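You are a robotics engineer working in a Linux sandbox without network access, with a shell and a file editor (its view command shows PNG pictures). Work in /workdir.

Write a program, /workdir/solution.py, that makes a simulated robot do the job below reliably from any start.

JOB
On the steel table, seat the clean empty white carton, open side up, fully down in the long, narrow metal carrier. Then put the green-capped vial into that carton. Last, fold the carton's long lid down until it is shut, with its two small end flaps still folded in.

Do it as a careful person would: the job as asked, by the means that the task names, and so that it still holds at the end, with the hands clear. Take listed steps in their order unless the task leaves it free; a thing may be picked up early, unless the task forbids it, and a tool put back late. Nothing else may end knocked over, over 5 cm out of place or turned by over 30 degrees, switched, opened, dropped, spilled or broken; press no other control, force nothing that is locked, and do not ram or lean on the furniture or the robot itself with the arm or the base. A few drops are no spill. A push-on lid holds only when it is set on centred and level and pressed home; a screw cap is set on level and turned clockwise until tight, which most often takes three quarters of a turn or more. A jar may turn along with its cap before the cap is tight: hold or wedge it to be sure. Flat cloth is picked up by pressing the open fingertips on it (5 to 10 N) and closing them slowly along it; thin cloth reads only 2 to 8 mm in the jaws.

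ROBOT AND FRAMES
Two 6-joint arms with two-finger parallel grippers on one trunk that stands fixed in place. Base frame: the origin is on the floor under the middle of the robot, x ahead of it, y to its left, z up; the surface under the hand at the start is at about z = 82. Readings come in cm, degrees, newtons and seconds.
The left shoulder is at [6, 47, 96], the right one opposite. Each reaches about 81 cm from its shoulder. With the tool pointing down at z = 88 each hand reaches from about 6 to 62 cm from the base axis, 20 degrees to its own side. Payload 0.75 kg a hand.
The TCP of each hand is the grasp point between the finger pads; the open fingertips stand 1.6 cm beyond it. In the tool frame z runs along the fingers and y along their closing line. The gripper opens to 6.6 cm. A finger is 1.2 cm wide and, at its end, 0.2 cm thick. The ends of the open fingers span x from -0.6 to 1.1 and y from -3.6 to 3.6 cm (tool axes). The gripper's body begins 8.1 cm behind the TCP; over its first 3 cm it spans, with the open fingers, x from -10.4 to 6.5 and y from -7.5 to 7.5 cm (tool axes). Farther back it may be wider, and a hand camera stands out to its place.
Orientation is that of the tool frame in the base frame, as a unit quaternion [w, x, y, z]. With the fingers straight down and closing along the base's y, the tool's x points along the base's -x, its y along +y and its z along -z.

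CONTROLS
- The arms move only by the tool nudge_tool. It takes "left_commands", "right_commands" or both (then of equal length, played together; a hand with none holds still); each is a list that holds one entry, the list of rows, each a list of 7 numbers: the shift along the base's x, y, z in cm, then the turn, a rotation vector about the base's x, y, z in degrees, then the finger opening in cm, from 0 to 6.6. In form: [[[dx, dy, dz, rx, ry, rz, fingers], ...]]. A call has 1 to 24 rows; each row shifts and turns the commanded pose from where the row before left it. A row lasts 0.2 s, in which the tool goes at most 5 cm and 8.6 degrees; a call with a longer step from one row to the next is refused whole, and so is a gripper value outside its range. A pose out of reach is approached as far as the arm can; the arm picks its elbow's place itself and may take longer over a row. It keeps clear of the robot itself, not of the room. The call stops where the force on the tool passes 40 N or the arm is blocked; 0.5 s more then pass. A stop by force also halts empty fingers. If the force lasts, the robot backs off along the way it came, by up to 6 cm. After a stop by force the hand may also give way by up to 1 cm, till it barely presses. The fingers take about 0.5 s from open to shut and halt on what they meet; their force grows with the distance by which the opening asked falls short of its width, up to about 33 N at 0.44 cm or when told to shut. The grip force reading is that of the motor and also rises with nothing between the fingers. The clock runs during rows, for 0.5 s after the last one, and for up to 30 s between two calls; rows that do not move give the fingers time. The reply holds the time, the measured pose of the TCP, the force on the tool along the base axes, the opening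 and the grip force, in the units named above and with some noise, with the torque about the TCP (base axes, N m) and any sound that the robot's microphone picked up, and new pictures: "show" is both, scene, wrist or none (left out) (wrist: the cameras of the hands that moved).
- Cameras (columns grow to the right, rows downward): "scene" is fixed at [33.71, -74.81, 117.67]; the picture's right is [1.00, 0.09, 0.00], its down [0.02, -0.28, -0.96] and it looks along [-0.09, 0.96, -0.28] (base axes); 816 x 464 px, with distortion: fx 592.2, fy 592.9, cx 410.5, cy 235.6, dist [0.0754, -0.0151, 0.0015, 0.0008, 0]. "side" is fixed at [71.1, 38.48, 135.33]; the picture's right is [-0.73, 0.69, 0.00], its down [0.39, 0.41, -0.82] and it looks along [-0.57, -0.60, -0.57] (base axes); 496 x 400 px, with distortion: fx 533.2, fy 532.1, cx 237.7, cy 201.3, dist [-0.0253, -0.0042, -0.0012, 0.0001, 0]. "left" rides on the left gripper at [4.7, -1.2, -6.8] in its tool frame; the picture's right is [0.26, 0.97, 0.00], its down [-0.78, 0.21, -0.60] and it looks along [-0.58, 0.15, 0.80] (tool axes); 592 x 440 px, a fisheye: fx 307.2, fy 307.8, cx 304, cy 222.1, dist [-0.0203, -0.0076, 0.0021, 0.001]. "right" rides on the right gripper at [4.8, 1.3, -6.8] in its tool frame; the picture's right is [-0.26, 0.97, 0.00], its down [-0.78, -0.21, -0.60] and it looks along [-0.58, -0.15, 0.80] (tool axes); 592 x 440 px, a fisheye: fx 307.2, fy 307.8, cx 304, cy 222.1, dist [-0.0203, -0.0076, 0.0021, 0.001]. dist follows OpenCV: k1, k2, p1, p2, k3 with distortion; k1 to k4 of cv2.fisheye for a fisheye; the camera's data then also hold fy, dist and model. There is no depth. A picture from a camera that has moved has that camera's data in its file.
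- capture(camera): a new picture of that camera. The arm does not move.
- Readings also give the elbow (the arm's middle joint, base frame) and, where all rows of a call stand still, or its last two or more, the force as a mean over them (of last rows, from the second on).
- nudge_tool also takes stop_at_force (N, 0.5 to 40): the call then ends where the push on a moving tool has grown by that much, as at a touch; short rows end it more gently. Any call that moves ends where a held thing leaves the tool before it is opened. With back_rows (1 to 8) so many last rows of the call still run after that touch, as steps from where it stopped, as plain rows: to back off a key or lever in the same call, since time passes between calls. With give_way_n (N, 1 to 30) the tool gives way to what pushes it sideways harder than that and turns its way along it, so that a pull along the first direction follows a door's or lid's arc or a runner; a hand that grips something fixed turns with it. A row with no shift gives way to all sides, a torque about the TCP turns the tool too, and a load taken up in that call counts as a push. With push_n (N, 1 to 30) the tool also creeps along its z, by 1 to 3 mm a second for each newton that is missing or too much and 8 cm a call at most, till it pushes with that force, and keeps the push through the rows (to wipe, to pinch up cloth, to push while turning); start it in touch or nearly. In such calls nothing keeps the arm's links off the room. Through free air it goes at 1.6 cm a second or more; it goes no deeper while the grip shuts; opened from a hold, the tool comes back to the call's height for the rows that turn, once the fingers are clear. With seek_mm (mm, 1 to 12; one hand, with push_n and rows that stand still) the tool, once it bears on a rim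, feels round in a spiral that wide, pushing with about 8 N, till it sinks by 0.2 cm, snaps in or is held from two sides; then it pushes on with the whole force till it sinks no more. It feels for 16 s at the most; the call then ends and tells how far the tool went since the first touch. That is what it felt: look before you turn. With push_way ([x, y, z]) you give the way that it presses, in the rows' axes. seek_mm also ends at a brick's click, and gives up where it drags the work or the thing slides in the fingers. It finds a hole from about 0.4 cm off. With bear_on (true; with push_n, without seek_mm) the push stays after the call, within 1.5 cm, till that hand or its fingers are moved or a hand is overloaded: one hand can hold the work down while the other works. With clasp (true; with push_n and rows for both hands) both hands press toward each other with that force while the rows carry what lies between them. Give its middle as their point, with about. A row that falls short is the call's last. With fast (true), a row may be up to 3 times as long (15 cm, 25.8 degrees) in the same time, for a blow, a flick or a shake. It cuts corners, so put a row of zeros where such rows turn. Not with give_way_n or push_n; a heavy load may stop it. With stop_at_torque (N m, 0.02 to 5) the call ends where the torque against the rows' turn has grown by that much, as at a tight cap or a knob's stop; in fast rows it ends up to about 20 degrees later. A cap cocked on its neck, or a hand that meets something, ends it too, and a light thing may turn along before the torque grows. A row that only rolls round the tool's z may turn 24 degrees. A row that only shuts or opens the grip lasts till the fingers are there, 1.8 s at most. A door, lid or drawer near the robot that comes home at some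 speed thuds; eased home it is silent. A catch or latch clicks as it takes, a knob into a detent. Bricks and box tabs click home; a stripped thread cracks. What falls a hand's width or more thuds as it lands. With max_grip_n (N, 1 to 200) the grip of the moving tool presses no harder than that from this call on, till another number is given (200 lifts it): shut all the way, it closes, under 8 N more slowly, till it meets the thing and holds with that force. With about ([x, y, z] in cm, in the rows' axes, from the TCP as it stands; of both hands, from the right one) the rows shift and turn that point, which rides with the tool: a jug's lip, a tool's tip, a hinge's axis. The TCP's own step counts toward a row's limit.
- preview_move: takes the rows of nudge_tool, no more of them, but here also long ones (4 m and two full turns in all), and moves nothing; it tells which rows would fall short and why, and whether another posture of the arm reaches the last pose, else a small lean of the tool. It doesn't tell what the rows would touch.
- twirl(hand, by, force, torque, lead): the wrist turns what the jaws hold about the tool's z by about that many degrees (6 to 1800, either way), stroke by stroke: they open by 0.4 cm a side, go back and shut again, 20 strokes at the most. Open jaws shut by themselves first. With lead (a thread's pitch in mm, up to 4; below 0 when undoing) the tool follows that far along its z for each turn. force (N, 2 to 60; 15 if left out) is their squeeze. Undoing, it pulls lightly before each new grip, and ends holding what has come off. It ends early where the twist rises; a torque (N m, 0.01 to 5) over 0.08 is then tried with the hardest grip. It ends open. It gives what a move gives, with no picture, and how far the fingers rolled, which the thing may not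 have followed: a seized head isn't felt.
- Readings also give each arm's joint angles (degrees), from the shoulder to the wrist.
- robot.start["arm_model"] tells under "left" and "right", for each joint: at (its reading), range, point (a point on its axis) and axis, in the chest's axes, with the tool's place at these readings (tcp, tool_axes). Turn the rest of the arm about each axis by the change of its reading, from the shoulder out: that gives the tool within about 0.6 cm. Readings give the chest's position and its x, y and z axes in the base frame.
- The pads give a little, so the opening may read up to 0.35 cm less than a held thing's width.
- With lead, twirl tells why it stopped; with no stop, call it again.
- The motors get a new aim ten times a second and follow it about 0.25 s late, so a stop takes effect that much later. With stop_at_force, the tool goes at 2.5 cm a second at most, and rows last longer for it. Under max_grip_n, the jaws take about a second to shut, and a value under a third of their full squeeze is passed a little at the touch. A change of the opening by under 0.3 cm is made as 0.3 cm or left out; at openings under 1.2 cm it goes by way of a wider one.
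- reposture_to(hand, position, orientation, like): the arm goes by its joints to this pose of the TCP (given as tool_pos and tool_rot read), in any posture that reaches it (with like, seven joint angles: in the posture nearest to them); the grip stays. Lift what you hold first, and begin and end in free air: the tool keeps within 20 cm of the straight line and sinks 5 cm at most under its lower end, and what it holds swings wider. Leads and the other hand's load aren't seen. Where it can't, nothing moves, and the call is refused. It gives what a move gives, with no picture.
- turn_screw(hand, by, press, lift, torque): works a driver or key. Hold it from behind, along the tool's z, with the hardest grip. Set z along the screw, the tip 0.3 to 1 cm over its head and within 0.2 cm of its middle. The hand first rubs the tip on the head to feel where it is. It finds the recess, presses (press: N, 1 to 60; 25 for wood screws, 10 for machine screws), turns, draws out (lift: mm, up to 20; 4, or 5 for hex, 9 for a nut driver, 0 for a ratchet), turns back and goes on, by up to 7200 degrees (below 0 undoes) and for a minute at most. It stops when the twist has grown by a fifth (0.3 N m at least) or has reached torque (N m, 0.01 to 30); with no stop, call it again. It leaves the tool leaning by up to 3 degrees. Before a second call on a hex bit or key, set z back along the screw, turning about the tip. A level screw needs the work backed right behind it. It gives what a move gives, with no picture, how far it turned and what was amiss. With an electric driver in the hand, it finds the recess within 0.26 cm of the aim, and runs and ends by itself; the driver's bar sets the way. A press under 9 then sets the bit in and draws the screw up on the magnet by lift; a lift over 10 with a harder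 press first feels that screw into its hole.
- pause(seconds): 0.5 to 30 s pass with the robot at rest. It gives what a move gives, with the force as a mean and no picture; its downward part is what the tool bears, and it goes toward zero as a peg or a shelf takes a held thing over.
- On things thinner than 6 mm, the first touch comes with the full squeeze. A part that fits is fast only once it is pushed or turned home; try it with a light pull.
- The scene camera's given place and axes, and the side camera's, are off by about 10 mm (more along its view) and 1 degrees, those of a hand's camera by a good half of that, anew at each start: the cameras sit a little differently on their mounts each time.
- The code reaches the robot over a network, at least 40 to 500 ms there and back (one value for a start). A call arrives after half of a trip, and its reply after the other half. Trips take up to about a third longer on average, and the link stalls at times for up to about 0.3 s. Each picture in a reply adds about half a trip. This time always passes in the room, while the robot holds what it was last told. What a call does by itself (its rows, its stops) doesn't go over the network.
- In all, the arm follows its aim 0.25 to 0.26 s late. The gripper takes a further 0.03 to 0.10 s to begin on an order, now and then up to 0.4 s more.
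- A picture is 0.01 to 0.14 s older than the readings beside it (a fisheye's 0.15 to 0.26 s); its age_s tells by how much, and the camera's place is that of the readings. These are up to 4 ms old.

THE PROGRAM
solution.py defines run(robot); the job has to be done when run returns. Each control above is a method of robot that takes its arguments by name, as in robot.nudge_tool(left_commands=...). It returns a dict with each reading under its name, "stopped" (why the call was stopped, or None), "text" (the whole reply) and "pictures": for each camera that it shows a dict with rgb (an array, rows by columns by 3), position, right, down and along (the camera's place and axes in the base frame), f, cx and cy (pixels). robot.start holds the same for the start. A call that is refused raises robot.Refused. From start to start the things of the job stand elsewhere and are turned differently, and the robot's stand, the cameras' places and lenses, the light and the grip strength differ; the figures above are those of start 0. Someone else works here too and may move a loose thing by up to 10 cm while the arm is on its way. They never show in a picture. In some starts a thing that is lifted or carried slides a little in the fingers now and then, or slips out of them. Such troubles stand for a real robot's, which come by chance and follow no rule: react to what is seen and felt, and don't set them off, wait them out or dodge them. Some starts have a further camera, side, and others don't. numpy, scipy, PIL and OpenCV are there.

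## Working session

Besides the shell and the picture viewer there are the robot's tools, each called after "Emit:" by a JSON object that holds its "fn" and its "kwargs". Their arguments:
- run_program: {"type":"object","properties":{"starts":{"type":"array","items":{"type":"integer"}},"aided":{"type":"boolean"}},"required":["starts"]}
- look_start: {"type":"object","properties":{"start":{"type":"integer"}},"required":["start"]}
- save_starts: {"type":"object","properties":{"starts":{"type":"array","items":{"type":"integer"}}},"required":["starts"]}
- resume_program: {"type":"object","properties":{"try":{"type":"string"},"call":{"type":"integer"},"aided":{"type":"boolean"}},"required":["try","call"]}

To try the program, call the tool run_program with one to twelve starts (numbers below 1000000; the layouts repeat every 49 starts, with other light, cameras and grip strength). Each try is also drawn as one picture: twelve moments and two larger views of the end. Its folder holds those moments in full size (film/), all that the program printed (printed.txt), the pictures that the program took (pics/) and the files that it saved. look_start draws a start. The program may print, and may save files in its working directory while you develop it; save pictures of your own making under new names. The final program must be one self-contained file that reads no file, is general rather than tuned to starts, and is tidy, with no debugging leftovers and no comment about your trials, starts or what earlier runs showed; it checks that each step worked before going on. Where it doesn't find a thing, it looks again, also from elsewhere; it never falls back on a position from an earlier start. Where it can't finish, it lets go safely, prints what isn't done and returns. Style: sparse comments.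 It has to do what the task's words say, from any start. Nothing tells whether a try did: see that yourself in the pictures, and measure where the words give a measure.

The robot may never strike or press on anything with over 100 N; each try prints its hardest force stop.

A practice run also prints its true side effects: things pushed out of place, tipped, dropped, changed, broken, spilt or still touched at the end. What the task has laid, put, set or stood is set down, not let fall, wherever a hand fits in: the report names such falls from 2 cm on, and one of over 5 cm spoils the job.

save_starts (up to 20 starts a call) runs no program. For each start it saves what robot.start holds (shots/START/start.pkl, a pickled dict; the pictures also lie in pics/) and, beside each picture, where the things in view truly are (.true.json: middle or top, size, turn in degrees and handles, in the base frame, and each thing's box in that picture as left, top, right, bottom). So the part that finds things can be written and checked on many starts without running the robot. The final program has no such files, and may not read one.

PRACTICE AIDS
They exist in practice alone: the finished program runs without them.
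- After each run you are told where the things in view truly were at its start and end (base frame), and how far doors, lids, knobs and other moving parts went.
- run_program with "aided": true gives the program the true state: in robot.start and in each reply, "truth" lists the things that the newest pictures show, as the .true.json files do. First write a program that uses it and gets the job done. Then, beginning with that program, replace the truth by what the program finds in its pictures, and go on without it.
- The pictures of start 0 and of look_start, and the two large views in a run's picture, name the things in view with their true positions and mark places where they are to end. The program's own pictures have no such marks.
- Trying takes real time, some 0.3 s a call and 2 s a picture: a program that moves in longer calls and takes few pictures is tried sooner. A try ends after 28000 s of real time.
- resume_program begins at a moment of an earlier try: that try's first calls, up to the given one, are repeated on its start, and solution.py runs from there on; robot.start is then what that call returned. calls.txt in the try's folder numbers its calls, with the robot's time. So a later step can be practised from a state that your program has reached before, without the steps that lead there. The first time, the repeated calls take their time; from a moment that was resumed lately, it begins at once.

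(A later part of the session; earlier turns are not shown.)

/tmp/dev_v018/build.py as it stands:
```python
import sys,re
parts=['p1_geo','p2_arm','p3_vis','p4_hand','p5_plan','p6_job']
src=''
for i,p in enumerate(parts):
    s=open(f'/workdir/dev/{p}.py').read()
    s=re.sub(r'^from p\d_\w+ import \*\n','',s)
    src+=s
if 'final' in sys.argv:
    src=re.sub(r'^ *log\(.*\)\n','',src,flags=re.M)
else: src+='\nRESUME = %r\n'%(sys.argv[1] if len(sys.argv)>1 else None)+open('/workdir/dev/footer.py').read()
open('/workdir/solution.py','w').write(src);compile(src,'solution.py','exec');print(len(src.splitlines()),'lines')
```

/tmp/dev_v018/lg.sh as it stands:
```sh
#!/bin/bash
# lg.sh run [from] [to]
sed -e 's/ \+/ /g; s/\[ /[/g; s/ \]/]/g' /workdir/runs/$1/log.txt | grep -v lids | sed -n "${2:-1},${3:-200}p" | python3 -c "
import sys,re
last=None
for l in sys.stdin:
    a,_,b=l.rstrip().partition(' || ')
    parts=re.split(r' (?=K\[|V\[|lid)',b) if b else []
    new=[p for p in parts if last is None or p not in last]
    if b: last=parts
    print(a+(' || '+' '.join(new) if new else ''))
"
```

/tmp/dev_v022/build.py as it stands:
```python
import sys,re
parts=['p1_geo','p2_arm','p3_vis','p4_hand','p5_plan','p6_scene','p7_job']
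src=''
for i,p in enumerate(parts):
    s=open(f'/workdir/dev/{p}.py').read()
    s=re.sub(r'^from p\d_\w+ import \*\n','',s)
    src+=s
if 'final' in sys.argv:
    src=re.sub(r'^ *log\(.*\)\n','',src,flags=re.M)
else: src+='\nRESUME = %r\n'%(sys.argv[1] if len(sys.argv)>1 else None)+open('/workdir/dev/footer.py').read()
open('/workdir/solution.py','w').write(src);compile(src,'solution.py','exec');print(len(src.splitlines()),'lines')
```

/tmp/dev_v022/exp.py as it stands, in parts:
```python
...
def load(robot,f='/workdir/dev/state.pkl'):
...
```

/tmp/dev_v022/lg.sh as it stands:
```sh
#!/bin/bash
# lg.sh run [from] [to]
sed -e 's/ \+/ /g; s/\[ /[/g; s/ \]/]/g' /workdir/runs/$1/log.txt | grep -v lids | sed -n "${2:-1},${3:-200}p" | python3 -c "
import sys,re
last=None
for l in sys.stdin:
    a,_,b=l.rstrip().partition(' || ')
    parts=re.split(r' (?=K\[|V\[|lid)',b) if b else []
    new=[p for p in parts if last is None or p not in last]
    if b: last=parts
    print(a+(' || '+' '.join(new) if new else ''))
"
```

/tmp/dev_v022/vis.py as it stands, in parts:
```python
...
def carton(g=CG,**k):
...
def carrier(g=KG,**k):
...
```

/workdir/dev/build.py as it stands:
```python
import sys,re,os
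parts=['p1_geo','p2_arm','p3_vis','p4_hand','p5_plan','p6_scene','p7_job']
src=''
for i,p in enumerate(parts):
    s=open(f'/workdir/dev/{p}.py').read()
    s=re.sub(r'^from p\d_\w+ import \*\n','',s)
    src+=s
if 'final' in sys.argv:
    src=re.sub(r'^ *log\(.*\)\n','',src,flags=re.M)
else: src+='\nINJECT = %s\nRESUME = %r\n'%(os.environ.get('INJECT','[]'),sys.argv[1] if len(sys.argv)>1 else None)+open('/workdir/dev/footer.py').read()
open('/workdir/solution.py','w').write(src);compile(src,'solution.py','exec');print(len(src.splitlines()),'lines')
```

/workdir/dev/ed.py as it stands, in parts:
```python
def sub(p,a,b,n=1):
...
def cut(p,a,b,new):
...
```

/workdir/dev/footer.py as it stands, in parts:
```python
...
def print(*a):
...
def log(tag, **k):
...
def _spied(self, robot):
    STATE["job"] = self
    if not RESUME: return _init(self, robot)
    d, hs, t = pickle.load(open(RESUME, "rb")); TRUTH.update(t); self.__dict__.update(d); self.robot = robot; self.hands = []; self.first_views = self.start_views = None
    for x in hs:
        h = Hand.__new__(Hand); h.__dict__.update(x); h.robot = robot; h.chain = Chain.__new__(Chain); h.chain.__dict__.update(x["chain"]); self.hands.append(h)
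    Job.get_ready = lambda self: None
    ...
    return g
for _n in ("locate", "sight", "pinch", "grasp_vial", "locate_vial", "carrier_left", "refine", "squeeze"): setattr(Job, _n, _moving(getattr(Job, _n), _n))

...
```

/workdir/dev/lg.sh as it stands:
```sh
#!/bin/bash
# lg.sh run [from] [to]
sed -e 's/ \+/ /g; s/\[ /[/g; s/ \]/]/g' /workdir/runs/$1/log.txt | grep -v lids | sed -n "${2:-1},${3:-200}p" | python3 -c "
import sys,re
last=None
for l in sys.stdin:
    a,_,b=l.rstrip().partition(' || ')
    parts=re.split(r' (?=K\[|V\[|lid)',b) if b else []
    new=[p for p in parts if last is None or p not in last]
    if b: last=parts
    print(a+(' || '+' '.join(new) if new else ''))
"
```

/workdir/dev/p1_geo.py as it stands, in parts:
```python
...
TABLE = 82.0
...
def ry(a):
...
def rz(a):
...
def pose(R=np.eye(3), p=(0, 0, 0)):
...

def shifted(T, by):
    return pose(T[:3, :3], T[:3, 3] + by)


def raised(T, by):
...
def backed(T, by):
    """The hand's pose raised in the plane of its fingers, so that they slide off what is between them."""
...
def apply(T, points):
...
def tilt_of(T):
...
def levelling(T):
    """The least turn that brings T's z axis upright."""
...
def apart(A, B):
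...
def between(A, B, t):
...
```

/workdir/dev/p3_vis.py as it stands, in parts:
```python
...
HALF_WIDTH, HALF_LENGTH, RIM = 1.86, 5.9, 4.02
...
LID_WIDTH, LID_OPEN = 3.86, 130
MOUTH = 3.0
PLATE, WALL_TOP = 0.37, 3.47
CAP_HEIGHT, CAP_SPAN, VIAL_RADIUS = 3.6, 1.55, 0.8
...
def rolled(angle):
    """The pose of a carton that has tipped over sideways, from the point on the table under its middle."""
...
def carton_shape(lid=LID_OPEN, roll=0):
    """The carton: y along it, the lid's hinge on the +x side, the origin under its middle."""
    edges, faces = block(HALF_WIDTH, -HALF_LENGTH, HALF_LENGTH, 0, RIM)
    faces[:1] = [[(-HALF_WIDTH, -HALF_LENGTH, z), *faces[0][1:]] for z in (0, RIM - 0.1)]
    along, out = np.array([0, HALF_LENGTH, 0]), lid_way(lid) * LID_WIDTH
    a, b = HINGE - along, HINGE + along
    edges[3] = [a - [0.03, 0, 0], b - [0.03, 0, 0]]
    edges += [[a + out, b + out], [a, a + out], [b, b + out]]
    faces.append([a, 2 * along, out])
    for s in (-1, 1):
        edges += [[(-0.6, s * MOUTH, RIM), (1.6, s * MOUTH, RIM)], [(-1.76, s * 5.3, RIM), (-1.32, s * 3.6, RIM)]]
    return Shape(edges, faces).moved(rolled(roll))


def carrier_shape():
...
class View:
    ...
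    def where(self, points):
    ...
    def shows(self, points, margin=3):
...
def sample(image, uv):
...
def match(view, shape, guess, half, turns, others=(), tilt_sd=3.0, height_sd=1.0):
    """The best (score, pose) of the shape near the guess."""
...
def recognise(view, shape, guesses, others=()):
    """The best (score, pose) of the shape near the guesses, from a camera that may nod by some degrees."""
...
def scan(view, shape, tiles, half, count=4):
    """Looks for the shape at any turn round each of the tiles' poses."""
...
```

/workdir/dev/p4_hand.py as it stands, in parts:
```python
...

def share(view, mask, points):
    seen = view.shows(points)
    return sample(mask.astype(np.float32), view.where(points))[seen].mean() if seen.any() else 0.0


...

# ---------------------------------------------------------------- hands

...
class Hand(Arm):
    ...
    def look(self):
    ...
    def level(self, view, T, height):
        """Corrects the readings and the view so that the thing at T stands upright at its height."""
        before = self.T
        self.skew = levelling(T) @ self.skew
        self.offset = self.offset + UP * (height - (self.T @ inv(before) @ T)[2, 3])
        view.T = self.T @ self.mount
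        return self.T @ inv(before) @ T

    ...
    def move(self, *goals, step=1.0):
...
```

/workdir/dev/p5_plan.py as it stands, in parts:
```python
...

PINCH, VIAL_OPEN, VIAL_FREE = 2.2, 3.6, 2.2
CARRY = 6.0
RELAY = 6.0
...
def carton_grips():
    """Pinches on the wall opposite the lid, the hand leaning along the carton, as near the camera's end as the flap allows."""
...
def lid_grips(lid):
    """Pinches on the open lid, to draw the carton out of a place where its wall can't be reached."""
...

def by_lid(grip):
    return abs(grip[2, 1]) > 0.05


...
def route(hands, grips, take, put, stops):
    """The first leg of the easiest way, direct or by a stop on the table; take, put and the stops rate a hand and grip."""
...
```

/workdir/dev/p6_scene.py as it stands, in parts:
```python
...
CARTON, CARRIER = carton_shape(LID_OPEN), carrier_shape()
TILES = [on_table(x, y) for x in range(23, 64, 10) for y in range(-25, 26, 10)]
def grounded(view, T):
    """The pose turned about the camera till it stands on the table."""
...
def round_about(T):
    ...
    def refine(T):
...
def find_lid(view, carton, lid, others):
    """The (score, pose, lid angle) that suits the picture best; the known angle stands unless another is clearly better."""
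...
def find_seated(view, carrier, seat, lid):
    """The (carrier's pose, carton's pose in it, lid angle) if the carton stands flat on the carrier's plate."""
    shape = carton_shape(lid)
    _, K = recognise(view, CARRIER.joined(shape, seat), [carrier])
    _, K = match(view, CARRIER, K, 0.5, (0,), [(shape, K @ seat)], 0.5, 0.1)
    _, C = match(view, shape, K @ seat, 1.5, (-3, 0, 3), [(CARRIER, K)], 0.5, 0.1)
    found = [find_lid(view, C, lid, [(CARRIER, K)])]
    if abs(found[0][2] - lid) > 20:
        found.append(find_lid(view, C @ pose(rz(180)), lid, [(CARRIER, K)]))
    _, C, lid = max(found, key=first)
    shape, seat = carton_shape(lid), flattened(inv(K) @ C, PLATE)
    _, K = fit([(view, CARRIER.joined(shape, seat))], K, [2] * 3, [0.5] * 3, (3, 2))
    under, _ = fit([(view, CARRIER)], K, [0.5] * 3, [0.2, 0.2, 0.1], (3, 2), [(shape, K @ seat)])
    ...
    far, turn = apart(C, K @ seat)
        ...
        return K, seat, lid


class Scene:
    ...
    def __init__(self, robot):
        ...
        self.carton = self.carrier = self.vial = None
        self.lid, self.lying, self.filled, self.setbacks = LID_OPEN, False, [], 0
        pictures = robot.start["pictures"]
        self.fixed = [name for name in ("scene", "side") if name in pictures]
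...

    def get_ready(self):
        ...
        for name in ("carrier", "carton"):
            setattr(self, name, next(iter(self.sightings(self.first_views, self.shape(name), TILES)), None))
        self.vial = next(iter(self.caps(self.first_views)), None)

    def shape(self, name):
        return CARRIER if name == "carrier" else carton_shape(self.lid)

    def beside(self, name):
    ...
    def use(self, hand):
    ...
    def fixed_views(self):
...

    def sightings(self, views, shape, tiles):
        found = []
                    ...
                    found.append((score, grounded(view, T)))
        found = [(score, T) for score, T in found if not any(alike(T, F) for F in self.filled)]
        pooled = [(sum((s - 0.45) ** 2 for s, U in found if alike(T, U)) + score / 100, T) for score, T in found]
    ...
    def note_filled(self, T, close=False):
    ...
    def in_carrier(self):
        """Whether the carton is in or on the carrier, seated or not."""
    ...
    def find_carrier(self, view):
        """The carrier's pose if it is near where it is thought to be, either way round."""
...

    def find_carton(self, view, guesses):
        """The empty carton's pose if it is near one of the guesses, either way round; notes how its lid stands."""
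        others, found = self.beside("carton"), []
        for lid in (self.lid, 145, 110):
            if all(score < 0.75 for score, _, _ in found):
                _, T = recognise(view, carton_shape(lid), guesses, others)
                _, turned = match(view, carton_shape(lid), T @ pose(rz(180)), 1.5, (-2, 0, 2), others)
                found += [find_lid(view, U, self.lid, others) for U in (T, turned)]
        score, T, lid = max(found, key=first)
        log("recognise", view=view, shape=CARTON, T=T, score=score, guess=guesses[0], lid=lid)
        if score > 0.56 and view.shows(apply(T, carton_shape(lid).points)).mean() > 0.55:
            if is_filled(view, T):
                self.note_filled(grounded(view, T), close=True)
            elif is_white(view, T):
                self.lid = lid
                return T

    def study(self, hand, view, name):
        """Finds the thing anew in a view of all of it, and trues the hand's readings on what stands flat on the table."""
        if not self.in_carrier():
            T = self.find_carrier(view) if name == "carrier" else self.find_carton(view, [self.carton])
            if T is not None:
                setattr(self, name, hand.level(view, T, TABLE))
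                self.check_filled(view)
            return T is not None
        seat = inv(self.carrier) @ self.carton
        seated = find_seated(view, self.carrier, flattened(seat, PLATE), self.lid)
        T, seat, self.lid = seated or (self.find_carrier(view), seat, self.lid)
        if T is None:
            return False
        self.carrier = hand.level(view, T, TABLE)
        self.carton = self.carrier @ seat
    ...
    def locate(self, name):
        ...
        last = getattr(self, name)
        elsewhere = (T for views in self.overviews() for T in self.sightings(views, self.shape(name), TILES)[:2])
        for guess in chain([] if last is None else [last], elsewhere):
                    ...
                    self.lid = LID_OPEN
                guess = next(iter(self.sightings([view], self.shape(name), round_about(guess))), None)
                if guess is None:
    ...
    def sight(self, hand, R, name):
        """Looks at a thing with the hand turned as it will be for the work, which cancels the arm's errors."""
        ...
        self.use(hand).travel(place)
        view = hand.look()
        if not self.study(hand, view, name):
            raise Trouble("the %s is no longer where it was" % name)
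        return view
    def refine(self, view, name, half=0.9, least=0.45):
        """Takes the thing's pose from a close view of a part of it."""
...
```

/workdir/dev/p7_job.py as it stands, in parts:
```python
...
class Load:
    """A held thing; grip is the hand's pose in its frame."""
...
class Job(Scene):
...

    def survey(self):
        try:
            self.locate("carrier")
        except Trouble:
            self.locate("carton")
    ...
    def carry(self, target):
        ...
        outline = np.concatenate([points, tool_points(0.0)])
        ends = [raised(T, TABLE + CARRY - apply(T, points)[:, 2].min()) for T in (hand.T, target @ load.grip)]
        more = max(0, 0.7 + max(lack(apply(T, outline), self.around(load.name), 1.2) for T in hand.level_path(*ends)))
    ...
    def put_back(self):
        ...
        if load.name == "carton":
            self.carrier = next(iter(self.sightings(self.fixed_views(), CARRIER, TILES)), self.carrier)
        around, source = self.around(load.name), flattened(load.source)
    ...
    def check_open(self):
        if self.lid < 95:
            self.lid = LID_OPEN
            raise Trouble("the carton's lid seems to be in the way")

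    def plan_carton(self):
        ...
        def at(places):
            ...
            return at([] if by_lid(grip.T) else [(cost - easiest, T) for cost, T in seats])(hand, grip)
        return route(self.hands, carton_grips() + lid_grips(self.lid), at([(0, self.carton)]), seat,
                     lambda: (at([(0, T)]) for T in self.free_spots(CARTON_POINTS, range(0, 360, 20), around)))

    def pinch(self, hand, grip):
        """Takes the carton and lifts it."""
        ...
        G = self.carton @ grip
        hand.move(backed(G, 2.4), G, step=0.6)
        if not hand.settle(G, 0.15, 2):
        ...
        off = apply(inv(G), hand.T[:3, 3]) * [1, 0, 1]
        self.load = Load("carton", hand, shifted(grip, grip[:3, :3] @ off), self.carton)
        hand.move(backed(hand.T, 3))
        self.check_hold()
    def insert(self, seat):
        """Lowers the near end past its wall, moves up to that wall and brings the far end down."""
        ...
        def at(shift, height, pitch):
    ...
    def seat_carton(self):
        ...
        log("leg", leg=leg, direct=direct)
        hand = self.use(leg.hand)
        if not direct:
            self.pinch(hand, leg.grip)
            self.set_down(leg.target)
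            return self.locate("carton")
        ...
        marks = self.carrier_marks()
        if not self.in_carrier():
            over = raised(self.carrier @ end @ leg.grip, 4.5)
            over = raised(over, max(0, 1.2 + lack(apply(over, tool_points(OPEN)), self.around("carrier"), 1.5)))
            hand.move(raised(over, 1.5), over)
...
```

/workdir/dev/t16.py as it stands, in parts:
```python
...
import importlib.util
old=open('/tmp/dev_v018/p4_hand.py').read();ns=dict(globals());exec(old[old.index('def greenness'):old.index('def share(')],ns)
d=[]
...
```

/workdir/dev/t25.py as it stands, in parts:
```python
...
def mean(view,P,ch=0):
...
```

View /workdir/view/a.png

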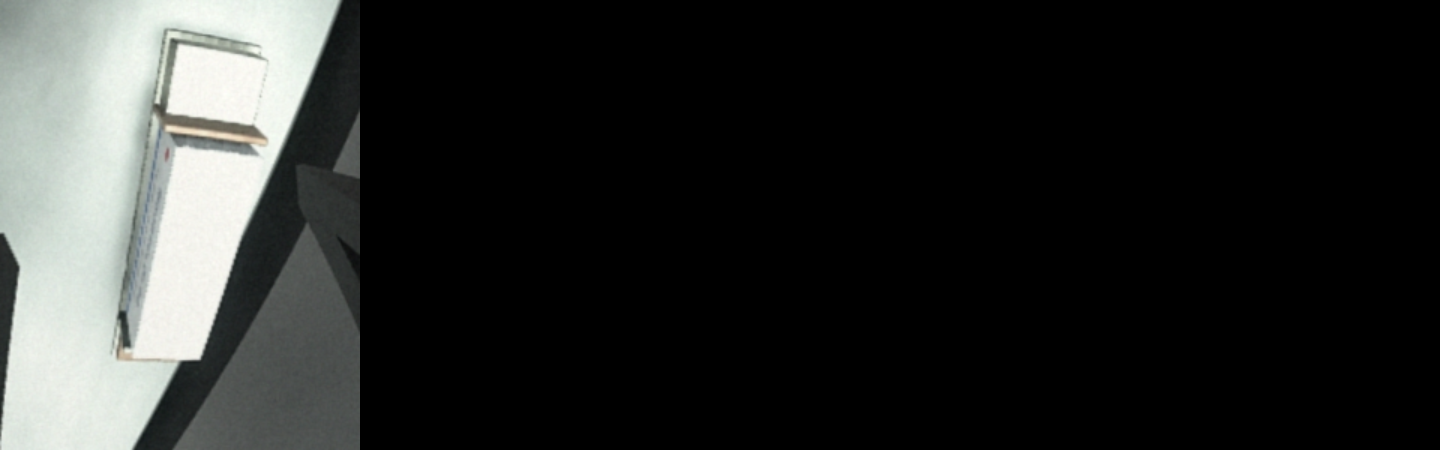

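```bash
cd /workdir/dev; cp -r /workdir/dev /tmp/dev_v028; cat > /tmp/e6.py <<'E'
import sys; sys.path.insert(0,'/workdir/dev')
from ed import *
sub('p1_geo.py','''def shifted(T, by):''','''HALF_TURN = pose(rz(180))


def shifted(T, by):''')
sub('p3_vis.py','''MOUTH = 3.0
''','''MOUTH, STRIPE = 3.0, (0.47, 0.86)
TIPPED = {76: 120, -90: LID_OPEN}  # how far a carton rolls onto its back or front, and how its lid then stands
''')
sub('p3_vis.py','''(-1.32, s * 3.6, RIM)]]
''','''(-1.32, s * 3.6, RIM)]]
    if roll:
        edges += [[(-np.sign(roll) * HALF_WIDTH, y, z) for y in (-HALF_LENGTH, HALF_LENGTH)] for z in STRIPE]
''')
cut('p4_hand.py','def share(view, mask, points):','# ---------------------------------------------------------------- hands','''def values(view, image, points):
    return sample(image.astype(np.float32), view.where(points))[view.shows(points)]


def share(view, mask, points):
    seen = values(view, mask, points)
    return seen.mean() if len(seen) else 0.0


def patch(T, x, y, z):
    return apply(T, [(a, b, z) for a in np.linspace(-x, x, 7) for b in np.linspace(*y, 15)])


def is_white(view, carton, lid=0):
    """Whether the carton's top is bright at both ends and, under an open lid, darker in between."""
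    grey = view.features[..., 0]
    ends = np.concatenate([patch(carton, 1.0, (3.5 * s, 5.3 * s), RIM) for s in (-1, 1)])
    hollow = lid < 95 or share(view, grey < 0.78 * share(view, grey, ends), patch(carton, 1.2, (-2.5, 2.5), RIM)) > 0.5
    return hollow and share(view, grey > 0.95 * np.median(grey[view.free > 0]), ends) > 0.65


def is_striped(view, carton, roll):
    """Whether the upper wall of a tipped carton shows its blue stripe."""
    stripe, beside = (apply(carton @ rolled(roll), [(-np.sign(roll) * HALF_WIDTH, y, z) for y in np.linspace(-5, 5, 21)])
                      for z in (np.mean(STRIPE), 0.2))
    blue = -view.features[..., 1]
    return share(view, blue > share(view, blue, beside) + 10, stripe) > 0.7


def is_covered(view, carton):
    """Whether the carton's top is evenly bright, with no mouth to be seen."""
    grey = values(view, view.features[..., 0], patch(carton, 1.2, (-5, 5), RIM))
    return len(grey) > 20 and grey.std() < 0.12 * grey.mean()


def is_filled(view, carton):
    blue = -view.features[..., 1] * 2 / (view.features[..., 0] + 19) > 0.45
    return share(view, blue, patch(carton, 1.0, (-5.5, 5.5), 3.9)) > (0.3 if view.fisheye else 0.05)


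''')
sub('p4_hand.py','''        before = self.T
        self.skew = levelling(T) @ self.skew
''','''        before, skew = self.T, levelling(T) @ self.skew
        if tilt_of(skew) < 10:
            self.skew = skew
''')
sub('p5_plan.py','''def by_lid(grip):''','''def pinched_poses(roll):
    """The (cost, pose) in which a pinch leaves the carton. One on its back is lifted by the rim and rolls part way up."""
    if roll <= 0:
        return [(0, rolled(roll))]
    rim = pose(p=[-HALF_WIDTH, 0, RIM])
    return [((55 - lean) / 5, rolled(roll) @ rim @ pose(ry(lean - roll)) @ pose(p=[-1.3, 0, -0.5]) @ inv(rim))
            for lean in (35, 42, 50)]


def by_lid(grip):''')
sub('p5_plan.py','PINCH, VIAL_OPEN, VIAL_FREE = 2.2, 3.6, 2.2\nCARRY = 6.0','PINCH, WIDE_PINCH, VIAL_OPEN, VIAL_FREE = 2.2, 4.2, 3.6, 2.2\nCARRY, OVER_ALL = 6.0, 8.5')

sub('p6_scene.py','''    _, K = match(view, CARRIER, K, 0.5, (0,), [(shape, K @ seat)], 0.5, 0.1)
    _, C = match(view, shape, K @ seat, 1.5,''','''    C = K @ seat
    (score, K), turned = (match(view, CARRIER, T, 0.5, (0,), [(shape, C)], 0.5, 0.1) for T in (K, K @ HALF_TURN))
    _, K = max((score + 0.03, K), turned, key=first)
    _, C = match(view, shape, C, 1.5,''')
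sub('p6_scene.py','C @ pose(rz(180))','C @ HALF_TURN')
sub('p6_scene.py','''        self.lid, self.lying, self.filled, self.setbacks = LID_OPEN, False, [], 0
''','''        self.lid, self.roll, self.lying = LID_OPEN, 0, False
        self.filled, self.setbacks = [], 0
''')
sub('p6_scene.py','self.sightings(self.first_views, self.shape(name), TILES)','self.sightings(self.first_views, name, TILES)')
sub('p6_scene.py','else carton_shape(self.lid)\n','else carton_shape(self.lid, self.roll)\n')
cut('p6_scene.py','    def sightings(','        found = [(score, T) for score, T in found if not','''    def tipped(self):
        """The (lid angle, roll) of a carton that has fallen over, which only a setback can have brought about."""
        return [(lid, roll) for roll, lid in TIPPED.items() if self.setbacks]

    def sightings(self, views, name, tiles):
        shapes = [CARRIER] if name == "carrier" else [carton_shape(*state) for state in [(self.lid, 0)] + self.tipped()[:1]]
        found = []
        for view, shape in product(views, shapes):
            for score, T in scan(view, shape, tiles, 5.5):
                if name == "carton" and score > 0.55 and is_filled(view, T):
                    if not self.setbacks:
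                        self.note_filled(grounded(view, T))
                elif score > 0.5:
                    found.append((score, grounded(view, T)))
''')
sub('p6_scene.py','''        if not self.in_carrier():
            return np.inf
''','''        if self.roll or not self.in_carrier():
            return np.inf
''')
sub('p6_scene.py','''        if not self.in_carrier():
            score, T = max((score + 0.02, T), match(view, CARRIER, T @ pose(rz(180)), 1.5, (-2, 0, 2), others), key=first)
''','''        score, T = max((score + 0.02, T), match(view, CARRIER, T @ HALF_TURN, 1.5, (-2, 0, 2), others), key=first)
''')
cut('p6_scene.py','    def find_carton(','    def study(','''    def find_carton(self, view, guesses):
        """The empty carton's pose if it is near one of the guesses, either way round; notes how it lies and its lid stands."""
        others, upright, found = self.beside("carton"), [], []
        for lid in (self.lid, 145, 110):
            if all(score < 0.75 for score, _, _ in upright):
                _, T = recognise(view, carton_shape(lid), guesses, others)
                _, turned = match(view, carton_shape(lid), T @ HALF_TURN, 1.5, (-2, 0, 2), others)
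                upright += [find_lid(view, U, self.lid, others) for U in (T, turned)]
        for lid, roll in self.tipped():
            score, T = recognise(view, carton_shape(lid, roll), [guesses[0], guesses[0] @ HALF_TURN], others)
            log("tipped", view=view, T=T, score=score, roll=roll, striped=is_striped(view, T, roll))
            if is_striped(view, T, roll):
                found.append((score, T, lid, roll))
        score, T, lid = max(upright, key=first)
        log("recognise", view=view, shape=CARTON, T=T, score=score, guess=guesses[0], lid=lid)
        if is_filled(view, T):
            if score > 0.56 and not found:
                self.note_filled(grounded(view, T), close=True)
        elif is_white(view, T, lid) and (lid >= 95 or self.lid < 95):
            found.append((score, T, lid, 0))
        for score, T, lid, roll in sorted(found, key=first, reverse=True):
            if score > 0.56 and view.shows(apply(T, carton_shape(lid, roll).points)).mean() > 0.55:
                self.lid, self.roll = lid, roll
                return T

''')
cut('p6_scene.py','''        T, seat, self.lid = seated or''','''        self.carrier = hand.level(view, T, TABLE)''','''        if seated:
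            (T, seat, self.lid), self.roll = seated, 0
        else:
            T = self.find_carrier(view)
            if T is None:
                return False
            if T[:3, 0] @ self.carrier[:3, 0] < 0:
                seat = HALF_TURN @ seat
''')
sub('p6_scene.py','self.sightings(views, self.shape(name), TILES)','self.sightings(views, name, TILES)')
sub('p6_scene.py','self.sightings([view], self.shape(name), round_about(guess))','self.sightings([view], name, round_about(guess))')
sub('p6_scene.py','''                    self.lid = LID_OPEN
''','''                    self.lid, self.roll = LID_OPEN, 0
''')
sub('p6_scene.py','''        view = hand.look()
        if not self.study(hand, view, name):
            raise''','''        view, carton, roll = hand.look(), self.carton, self.roll
        if not self.study(hand, view, name) or self.roll != roll or apart(self.carton, carton)[1] > 30:
            raise''')

sub('p7_job.py','''    def survey(self):
''','''    def survey(self):
        for hand in self.hands:
            hand.skew, hand.offset = np.eye(3), np.zeros(3)
''')
sub('p7_job.py','''        ends = [raised(T, TABLE + CARRY - apply''','''        height = TABLE + (CARRY if self.sure else OVER_ALL)
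        ends = [raised(T, height - apply''')
sub('p7_job.py','self.fixed_views(), CARRIER, TILES','self.fixed_views(), "carrier", TILES')
sub('p7_job.py','''        return route(self.hands, carton_grips() + lid_grips(self.lid), at([(0, self.carton)]), seat,
''','''        grips = carton_grips() * (self.roll >= 0) + lid_grips(self.lid) * (self.roll <= 0)
        return route(self.hands, grips, at([(cost, self.carton @ T) for cost, T in pinched_poses(self.roll)]), seat,
''')
cut('p7_job.py','    def pinch(self','        hand.move(backed(G, 2.4)','''    def pinch(self, hand, grip, lie):
        """Takes the carton, which the fingers bring into the pose lie, and lifts it."""
        self.sight(hand, (self.carton @ lie @ grip)[:3, :3], "carton")
        hand.opening = WIDE_PINCH if self.roll > 0 else PINCH
        over = backed(self.carton @ lie @ grip, 3.2)
        hand.move(raised(over, 3), over)
        self.refine(hand.look(), "carton")
        G = self.carton @ lie @ grip
''')
sub('p7_job.py','''        self.load = Load("carton", hand, shifted(grip, grip[:3, :3] @ off), self.carton)
''','''        self.load, self.roll = Load("carton", hand, shifted(grip, grip[:3, :3] @ off), self.carton), 0
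''')
sub('p7_job.py','''        hand = self.use(leg.hand)
        if not direct:
            self.pinch(hand, leg.grip)''','''        hand, lie = self.use(leg.hand), inv(self.carton) @ leg.source
        if not direct:
            self.pinch(hand, leg.grip, lie)''')
sub('p7_job.py','''        self.pinch(hand, leg.grip)
''','''        self.pinch(hand, leg.grip, lie)
''')
sub('footer.py','''"sight", "pinch"''','''"sight", "pinch"''')
sub('footer.py','''self.__dict__.update(d); self.robot''','''self.roll = 0; self.__dict__.update(d); self.robot''')
E
python /tmp/e6.py; cat > t26.py <<'E'
from rec import *
m=[]
for f in sorted(glob.glob('/workdir/runs/02[3-7]_*/trace.pkl')):
    tr=pickle.load(open(f,'rb')); m.append(max(tilt_of(h[1]) for t in tr for h in t[4]))
print(np.sort(m).round(1))
E
python t26.py; grep -n "STEP" ../runs/028_start36/log.txt | head -4; grep -n "STEP" ../runs/028_start39/log.txt | head -4; cd ..; python dev/build.py /workdir/runs/028_start36/state_46.pkl; ls runs/028_start36/state_4* runs/028_start39/state_3*
```

```text
[ 2.3  2.6  2.7  3.   3.   3.2  3.4  3.4  3.6  3.9  3.9  3.9  3.9  3.9  4.4  4.5  4.5  4.5  4.8  4.9  4.9  5.2  5.8  6.   6.4  6.6 11.5 19.2]
1:#8 STEP survey
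6:#18 STEP seat_carton
22:#45 STEP survey
43:#57 STEP seat_carton
1:#8 STEP survey
10:#21 STEP seat_carton
27:#37 STEP survey
48:#71 STEP seat_carton
1959 lines
runs/028_start36/state_45.pkl
runs/028_start39/state_300.pkl
runs/028_start39/state_310.pkl
runs/028_start39/state_37.pkl
```

```bash
cd /workdir; sed -i 's/if tilt_of(skew) < 10:/if tilt_of(skew) < 9:/' dev/p4_hand.py; python dev/build.py /workdir/runs/028_start36/state_45.pkl; sed -n 44,47p runs/028_start36/calls.txt | cut -c1-150
```

```text
1959 lines
44 68.2 s nudge_tool
45 69.0 s nudge_tool
46 69.1 s capture
47 71.0 s nudge_tool
```

Emit:
{"fn": "resume_program", "kwargs": {"try": "028_start36", "call": 46, "aided": true}}

```text
start 36: the program crashed; ended at 78 s after 9 calls; force stops 0; side effects: none; picture: runs/029_start36/film.png
truly, at the start (base frame, cm): empty carton middle [34.9, 14.6, 84.0], turned 112.0 degrees; carton carrier top [46.8, 0.5, 82.4], turned -96.0 degrees; green-capped vial middle [38.3, -23.8, 83.7], turned -90.0 degrees; empty carton top [34.9, 14.6, 82.2], turned 112.0 degrees; carton lid middle [33.7, 17.5, 87.6], turned to 130.3 degrees (shut 0.0, open 165.0); rear dust flap middle [30.7, 13.0, 86.1], turned to -0.0 degrees (shut 0.0, open 150.0); carton carrier middle [46.8, 0.5, 83.8], turned -96.0 degrees; front dust flap middle [39.1, 16.3, 86.1], turned to -0.0 degrees (shut 0.0, open 150.0); flip-off cap middle [38.3, -23.8, 85.6], turned -90.0 degrees; front dust flap middle [53.9, 12.0, 87.3], turned to 112.0 degrees (shut 0.0, open 150.0); packed vial middle [55.9, 13.0, 84.1], turned 153.0 degrees; carton lid middle [60.5, 9.5, 87.7], turned to 125.0 degrees (shut 0.0, open 165.0); packed vial middle [58.2, 11.5, 84.1], turned -37.0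 degrees; packed vial middle [58.0, 13.2, 84.1], turned 81.0 degrees; tool drawer middle [33.7, -21.8, 70.0], slid to 0.0 (shut 0.0, open 30.0); front dust flap middle [54.9, 46.1, 87.3], turned to 112.0 degrees (shut 0.0, open 150.0)
truly, at the end (base frame, cm): empty carton middle [42.6, 8.6, 84.4], turned 87.0 degrees; carton carrier top [46.8, 0.5, 82.4], turned -96.0 degrees; green-capped vial middle [38.3, -23.8, 83.7], turned -90.0 degrees; empty carton top [42.5, 6.8, 83.9], turned 87.0 degrees; carton lid middle [42.8, 13.0, 82.6], turned to 121.9 degrees (shut 0.0, open 165.0); rear dust flap middle [38.2, 10.8, 84.9], turned to 0.0 degrees (shut 0.0, open 150.0); carton carrier middle [46.8, 0.5, 83.8], turned -96.0 degrees; front dust flap middle [47.2, 10.4, 84.9], turned to 0.0 degrees (shut 0.0, open 150.0); front dust flap middle [53.9, 12.0, 87.3], turned to 112.0 degrees (shut 0.0, open 150.0); packed vial middle [55.9, 13.0, 84.1], turned 153.0 degrees; packed vial middle [58.2, 11.5, 84.1], turned -37.0 degrees; carton lid middle [60.5, 9.5, 87.7], turned to 125.0 degrees (shut 0.0, open 165.0); packed vial middle [58.0, 13.2, 84.1], turned 81.0 degrees; flip-off cap middle [38.3, -23.8, 85.6], turned -90.0 degrees; packed vial middle [60.3, 11.6, 84.1], turned 126.0 degrees; packed vial middle [60.2, 13.3, 84.1], turned 39.0 degrees
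truly, parts that move: carton lid turns from 0 (shut) to 165 (open) degrees: 130.3 at the start, 130.3 to 130.3 on the way, 130.3 at the end; rear dust flap turns from 0 (shut) to 150 (open) degrees: -0 at the start, -0 to -0 on the way, 0 at the end; front dust flap turns from 0 (shut) to 150 (open) degrees: -0 at the start, -0 to -0 on the way, -0 at the end; front dust flap turns from 0 (shut) to 150 (open) degrees: 112 at the start, 112 to 112 on the way, 112 at the end; carton lid turns from 0 (shut) to 165 (open) degrees: 125 at the start, 125 to 125 on the way, 125 at the end; tool drawer slides from 0 (shut) to 300 (open) mm: 0 at the start, 0 to 0 on the way, 0 at the end; front dust flap turns from 0 (shut) to 150 (open) degrees: 112 at the start, 112 to 112 on the way, 112 at the end; kitchen scale tare button slides from 0 (shut) to 2 (open) mm: -0 at the start, -0 to -0 on the way, -0 at the end
t):
    return bound(*args, **kwds)
numpy._core._exceptions._UFuncOutputCastingError: Cannot cast ufunc 'multiply' output from dtype('float64') to dtype('bool') with casting rule 'same_kind'

During handling of the above exception, another exception occurred:

Traceback (most recent call last):
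  File "solution.py", line 1955, in run
    try: _run(STATE["spy"])
         ~~~~^^^^^^^^^^^^^^
  File "solution.py", line 1813, in run
    step()
    ~~~~^^
  File "solution.py", line 1935, in g
    return f(self, *a, **k)
  File "solution.py", line 1458, in survey
    self.locate("carton")
    ~~~~~~~~~~~^^^^^^^^^^
  File "solution.py", line 1948, in g
    return f(self, *a, **k)
  File "solution.py", line 1320, in locate
    if self.study(hand, view, name):
       ~~~~~~~~~~^^^^^^^^^^^^^^^^^^
  File "solution.py", line 1300, in study
    T = self.find_carton(view, [self.carton] + perched)
  File "solution.py", line 1261, in find_carton
    log("tipped", view=view, T=T, score=score, roll=roll, striped=is_striped(view, T, roll))
    ~~~^^^^^^^^^^^^^^^^^^^^^^^^^^^^^^^^^^^^^^^^^^^^^^^^^^^^^^^^^^^^^^^^^^^^^^^^^^^^^^^^^^^^^
  File "solution.py", line 1905, in log
    elif np.ndim(v) < 2: line += " %s=%s" % (key, np.round(v, 2) if v is not None and not isinstance(v, (str, bool)) else v)
                                                  ~~~~~~~~^^^^^^
numpy._core._exceptions._UFuncOutputCastingError: Cannot cast ufunc 'multiply' output from dtype('float64') to dtype('bool') with casting rule 'same_kind'
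```

```bash
cd /workdir; sed -i 's/not isinstance(v, (str, bool))/not isinstance(v, (str, bool, np.bool_))/' dev/footer.py; python dev/build.py /workdir/runs/028_start36/state_45.pkl
```

```text
1959 lines
```

Emit:
{"fn": "resume_program", "kwargs": {"try": "028_start36", "call": 46, "aided": true}}

```text
start 36: the program ran to its end; ended at 294 s after 159 calls; force stops 0; side effects: none; picture: runs/030_start36/film.png
truly, at the start (base frame, cm): empty carton middle [34.9, 14.6, 84.0], turned 112.0 degrees; carton carrier top [46.8, 0.5, 82.4], turned -96.0 degrees; green-capped vial middle [38.3, -23.8, 83.7], turned -90.0 degrees; empty carton top [34.9, 14.6, 82.2], turned 112.0 degrees; carton lid middle [33.7, 17.5, 87.6], turned to 130.3 degrees (shut 0.0, open 165.0); rear dust flap middle [30.7, 13.0, 86.1], turned to -0.0 degrees (shut 0.0, open 150.0); carton carrier middle [46.8, 0.5, 83.8], turned -96.0 degrees; front dust flap middle [39.1, 16.3, 86.1], turned to -0.0 degrees (shut 0.0, open 150.0); flip-off cap middle [38.3, -23.8, 85.6], turned -90.0 degrees; front dust flap middle [53.9, 12.0, 87.3], turned to 112.0 degrees (shut 0.0, open 150.0); packed vial middle [55.9, 13.0, 84.1], turned 153.0 degrees; carton lid middle [60.5, 9.5, 87.7], turned to 125.0 degrees (shut 0.0, open 165.0); packed vial middle [58.2, 11.5, 84.1], turned -37.0 degrees; packed vial middle [58.0, 13.2, 84.1], turned 81.0 degrees; tool drawer middle [33.7, -21.8, 70.0], slid to 0.0 (shut 0.0, open 30.0); front dust flap middle [54.9, 46.1, 87.3], turned to 112.0 degrees (shut 0.0, open 150.0)
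truly, at the end (base frame, cm): empty carton middle [42.6, 8.6, 84.4], turned 87.0 degrees; carton carrier top [46.8, 0.5, 82.4], turned -96.0 degrees; green-capped vial middle [38.3, -23.8, 83.7], turned -90.0 degrees; empty carton top [42.5, 6.8, 83.9], turned 87.0 degrees; carton lid middle [42.8, 13.0, 82.6], turned to 121.9 degrees (shut 0.0, open 165.0); flip-off cap middle [38.3, -23.8, 85.6], turned -90.0 degrees; rear dust flap middle [38.2, 10.8, 84.9], turned to 0.0 degrees (shut 0.0, open 150.0); start button middle [50.7, -60.5, 88.2], slid to -0.0 (shut 0.0, open 0.4); sample box lid middle [60.1, 35.0, 86.8], turned to -0.0 degrees (shut 0.0, open 115.0); carton lid middle [61.3, 43.2, 87.7], turned to 125.0 degrees (shut 0.0, open 165.0); lidded sample box middle [60.3, 35.0, 84.3], turned -94.0 degrees; front dust flap middle [47.2, 10.4, 84.9], turned to 0.0 degrees (shut 0.0, open 150.0); tool drawer middle [33.7, -21.8, 70.0], slid to 0.0 (shut 0.0, open 30.0); carton drawer middle [33.7, 21.4, 70.0], slid to 0.0 (shut 0.0, open 30.0); vial rack middle [61.3, -37.5, 82.9], turned -90.0 degrees; oil-stained carton middle [61.3, 46.2, 84.0], turned -90.0 degrees
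truly, parts that move: carton lid turns from 0 (shut) to 165 (open) degrees: 130.3 at the start, 130.3 to 130.3 on the way, 130.3 at the end; rear dust flap turns from 0 (shut) to 150 (open) degrees: -0 at the start, -0 to -0 on the way, 0 at the end; front dust flap turns from 0 (shut) to 150 (open) degrees: -0 at the start, -0 to -0 on the way, -0 at the end; front dust flap turns from 0 (shut) to 150 (open) degrees: 112 at the start, 112 to 112 on the way, 112 at the end; carton lid turns from 0 (shut) to 165 (open) degrees: 125 at the start, 125 to 125 on the way, 125 at the end; tool drawer slides from 0 (shut) to 300 (open) mm: 0 at the start, 0 to 0 on the way, 0 at the end; front dust flap turns from 0 (shut) to 150 (open) degrees: 112 at the start, 112 to 112 on the way, 112 at the end; carton lid turns from 0 (shut) to 165 (open) degrees: 121.9 at the start, 121.9 to 121.9 on the way, 121.9 at the end
Trouble in seating the carton in the carrier: the carton is no longer where it was.
Trouble in seating the carton in the carrier: the carton is no longer where it was.
Trouble in seating the carton in the carrier: the carton is no longer where it was.
Trouble in seating the carton in the carrier: the carton is no longer where it was.
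Trouble in seating the carton in the carrier: the carton is no longer where it was.
Trouble in seating the carton in the carrier: the carton is no longer where it was.
Trouble in seating the carton in the carrier: the carton is no longer where it was.
Trouble in seating the carton in the carrier: the carton is no longer where it was.
Trouble in seating the carton in the carrier: the carton is no longer where it was.
Trouble in seating the carton in the carrier: the carton is no longer where it was.
Not done: finding the carton and the carrier, seating the carton in the carrier, putting the vial into the carton, shutting the lid, centring the carton.
final rel [-7.62 -5.02  0.35] lid 131.0 vial tilt 0
```

```bash
cd /workdir; bash dev/lg.sh 030_start36 1 400 | grep -v mark | cut -c1-170 | head -60
```

```text
#0 STEP survey
#6 seated [46.8 0. 82.4] y-96 t1.8 rel=[0.33 -1.26 0.52] s=[0.73 0.51 0.36 2.03] lid=120 || C[42.6 8.6 82.4] y87 t74 K[46.8 0.5] V[38.3 -23.8 83.7] t0 lid131.0
#6 recognise K [46.9 0.1 82.3] y-96 t0.8 score=0.74
#9 seated [46.5 -0. 82.4] y-96 t1.2 rel=[0.25 -1.15 1.6] s=[0.7 0.47 0.12 0.86] lid=130
#9 recognise K [46.6 -0. 82.] y-96 t0.7 score=0.7
#9 tipped [42.3 4.1 82.2] y-92 t3.3 score=0.47 roll=76 striped=False
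#9 tipped [44.5 3.9 83.3] y83 t9.7 score=0.44 roll=-90 striped=False
#9 recognise C [43. 0.5 82.3] y83 t11.4 score=0.52 lid=130
#12 tipped [42.6 8. 82.] y86 t0.4 score=0.93 roll=76 striped=True
#12 tipped [42.6 7.9 82.5] y-93 t4.1 score=0.71 roll=-90 striped=True
#12 recognise C [42.9 8.5 80.5] y86 t0.1 score=0.72 lid=15
#12 STEP seat_carton
#12 leg left c10.7 t5 direct=False
#12 sight cost=0.0 strain=0.0
#17 tipped [42.3 8.9 81.6] y86 t1.1 score=0.87 roll=76 striped=False
#17 tipped [42.3 6.7 80.1] y-97 t7.4 score=0.59 roll=-90 striped=True
#17 recognise C [42.4 8.8 81.4] y-92 t13.0 score=0.71 lid=0
Trouble in seating the carton in the carrier: the carton is no longer where it was.
#17 STEP survey
#22 recognise K [46.9 0.2 82.2] y-96 t1.7 score=0.72
#25 tipped [42.5 8. 82.] y86 t0.9 score=0.84 roll=76 striped=True
#25 tipped [43.5 7.6 81.4] y-93 t1.4 score=0.65 roll=-90 striped=True
#25 recognise C [42.7 7.7 81.1] y-93 t1.1 score=0.76 lid=20
#25 STEP seat_carton
#25 leg left c10.7 t5 direct=False
#25 sight cost=0.0 strain=0.0
#30 tipped [42.3 8.9 81.6] y87 t0.9 score=0.86 roll=76 striped=False
#30 tipped [42.1 7.9 81.] y-99 t8.3 score=0.58 roll=-90 striped=True
#30 recognise C [42.7 6.3 79.6] y85 t7.4 score=0.64 lid=130
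Trouble in seating the carton in the carrier: the carton is no longer where it was.
#30 STEP survey
#35 recognise K [46.9 0.1 82.2] y-96 t0.9 score=0.75
#38 tipped [42.6 8.2 82.] y87 t0.4 score=0.93 roll=76 striped=True
#38 tipped [42.6 8.2 82.3] y-93 t7.4 score=0.7 roll=-90 striped=True
#38 recognise C [42.7 8.5 82.] y86 t6.6 score=0.7 lid=25
#38 STEP seat_carton
#38 leg left c10.6 t5 direct=False
#38 sight cost=0.0 strain=0.0
#43 tipped [42.3 8.9 81.6] y87 t0.9 score=0.87 roll=76 striped=False
#43 tipped [42.1 7.5 80.8] y-100 t8.4 score=0.56 roll=-90 striped=True
#43 recognise C [42.5 8.7 81.5] y-92 t12.7 score=0.7 lid=0
Trouble in seating the carton in the carrier: the carton is no longer where it was.
#43 STEP survey
#51 recognise K [46.9 0. 82.8] y-97 t1.3 score=0.75
#59 tipped [42.8 8.2 82.2] y87 t0.9 score=0.93 roll=76 striped=True
#59 tipped [42.7 8.4 82.6] y-92 t10.3 score=0.73 roll=-90 striped=True
#59 recognise C [43.5 8.4 81.4] y87 t2.3 score=0.65 lid=10
#59 STEP seat_carton
#59 leg left c10.2 t5 direct=False
#59 sight cost=0.0 strain=0.0
#64 tipped [42.3 8.9 81.6] y86 t1.0 score=0.85 roll=76 striped=False
#64 tipped [42.6 6.4 80.] y-95 t6.4 score=0.61 roll=-90 striped=True
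#64 recognise C [42.4 8.7 81.4] y-93 t12.8 score=0.66 lid=0
Trouble in seating the carton in the carrier: the carton is no longer where it was.
#64 STEP survey
#69 recognise K [46.9 0.3 82.2] y-96 t1.2 score=0.69
#72 tipped [42.6 8.2 82.] y86 t0.3 score=0.84 roll=76 striped=True
#72 tipped [42.7 7.8 81.3] y-93 t3.8 score=0.66 roll=-90 striped=True
#72 recognise C [42.8 7.9 81.1] y-92 t1.4 score=0.71 lid=20
#72 STEP seat_carton
```

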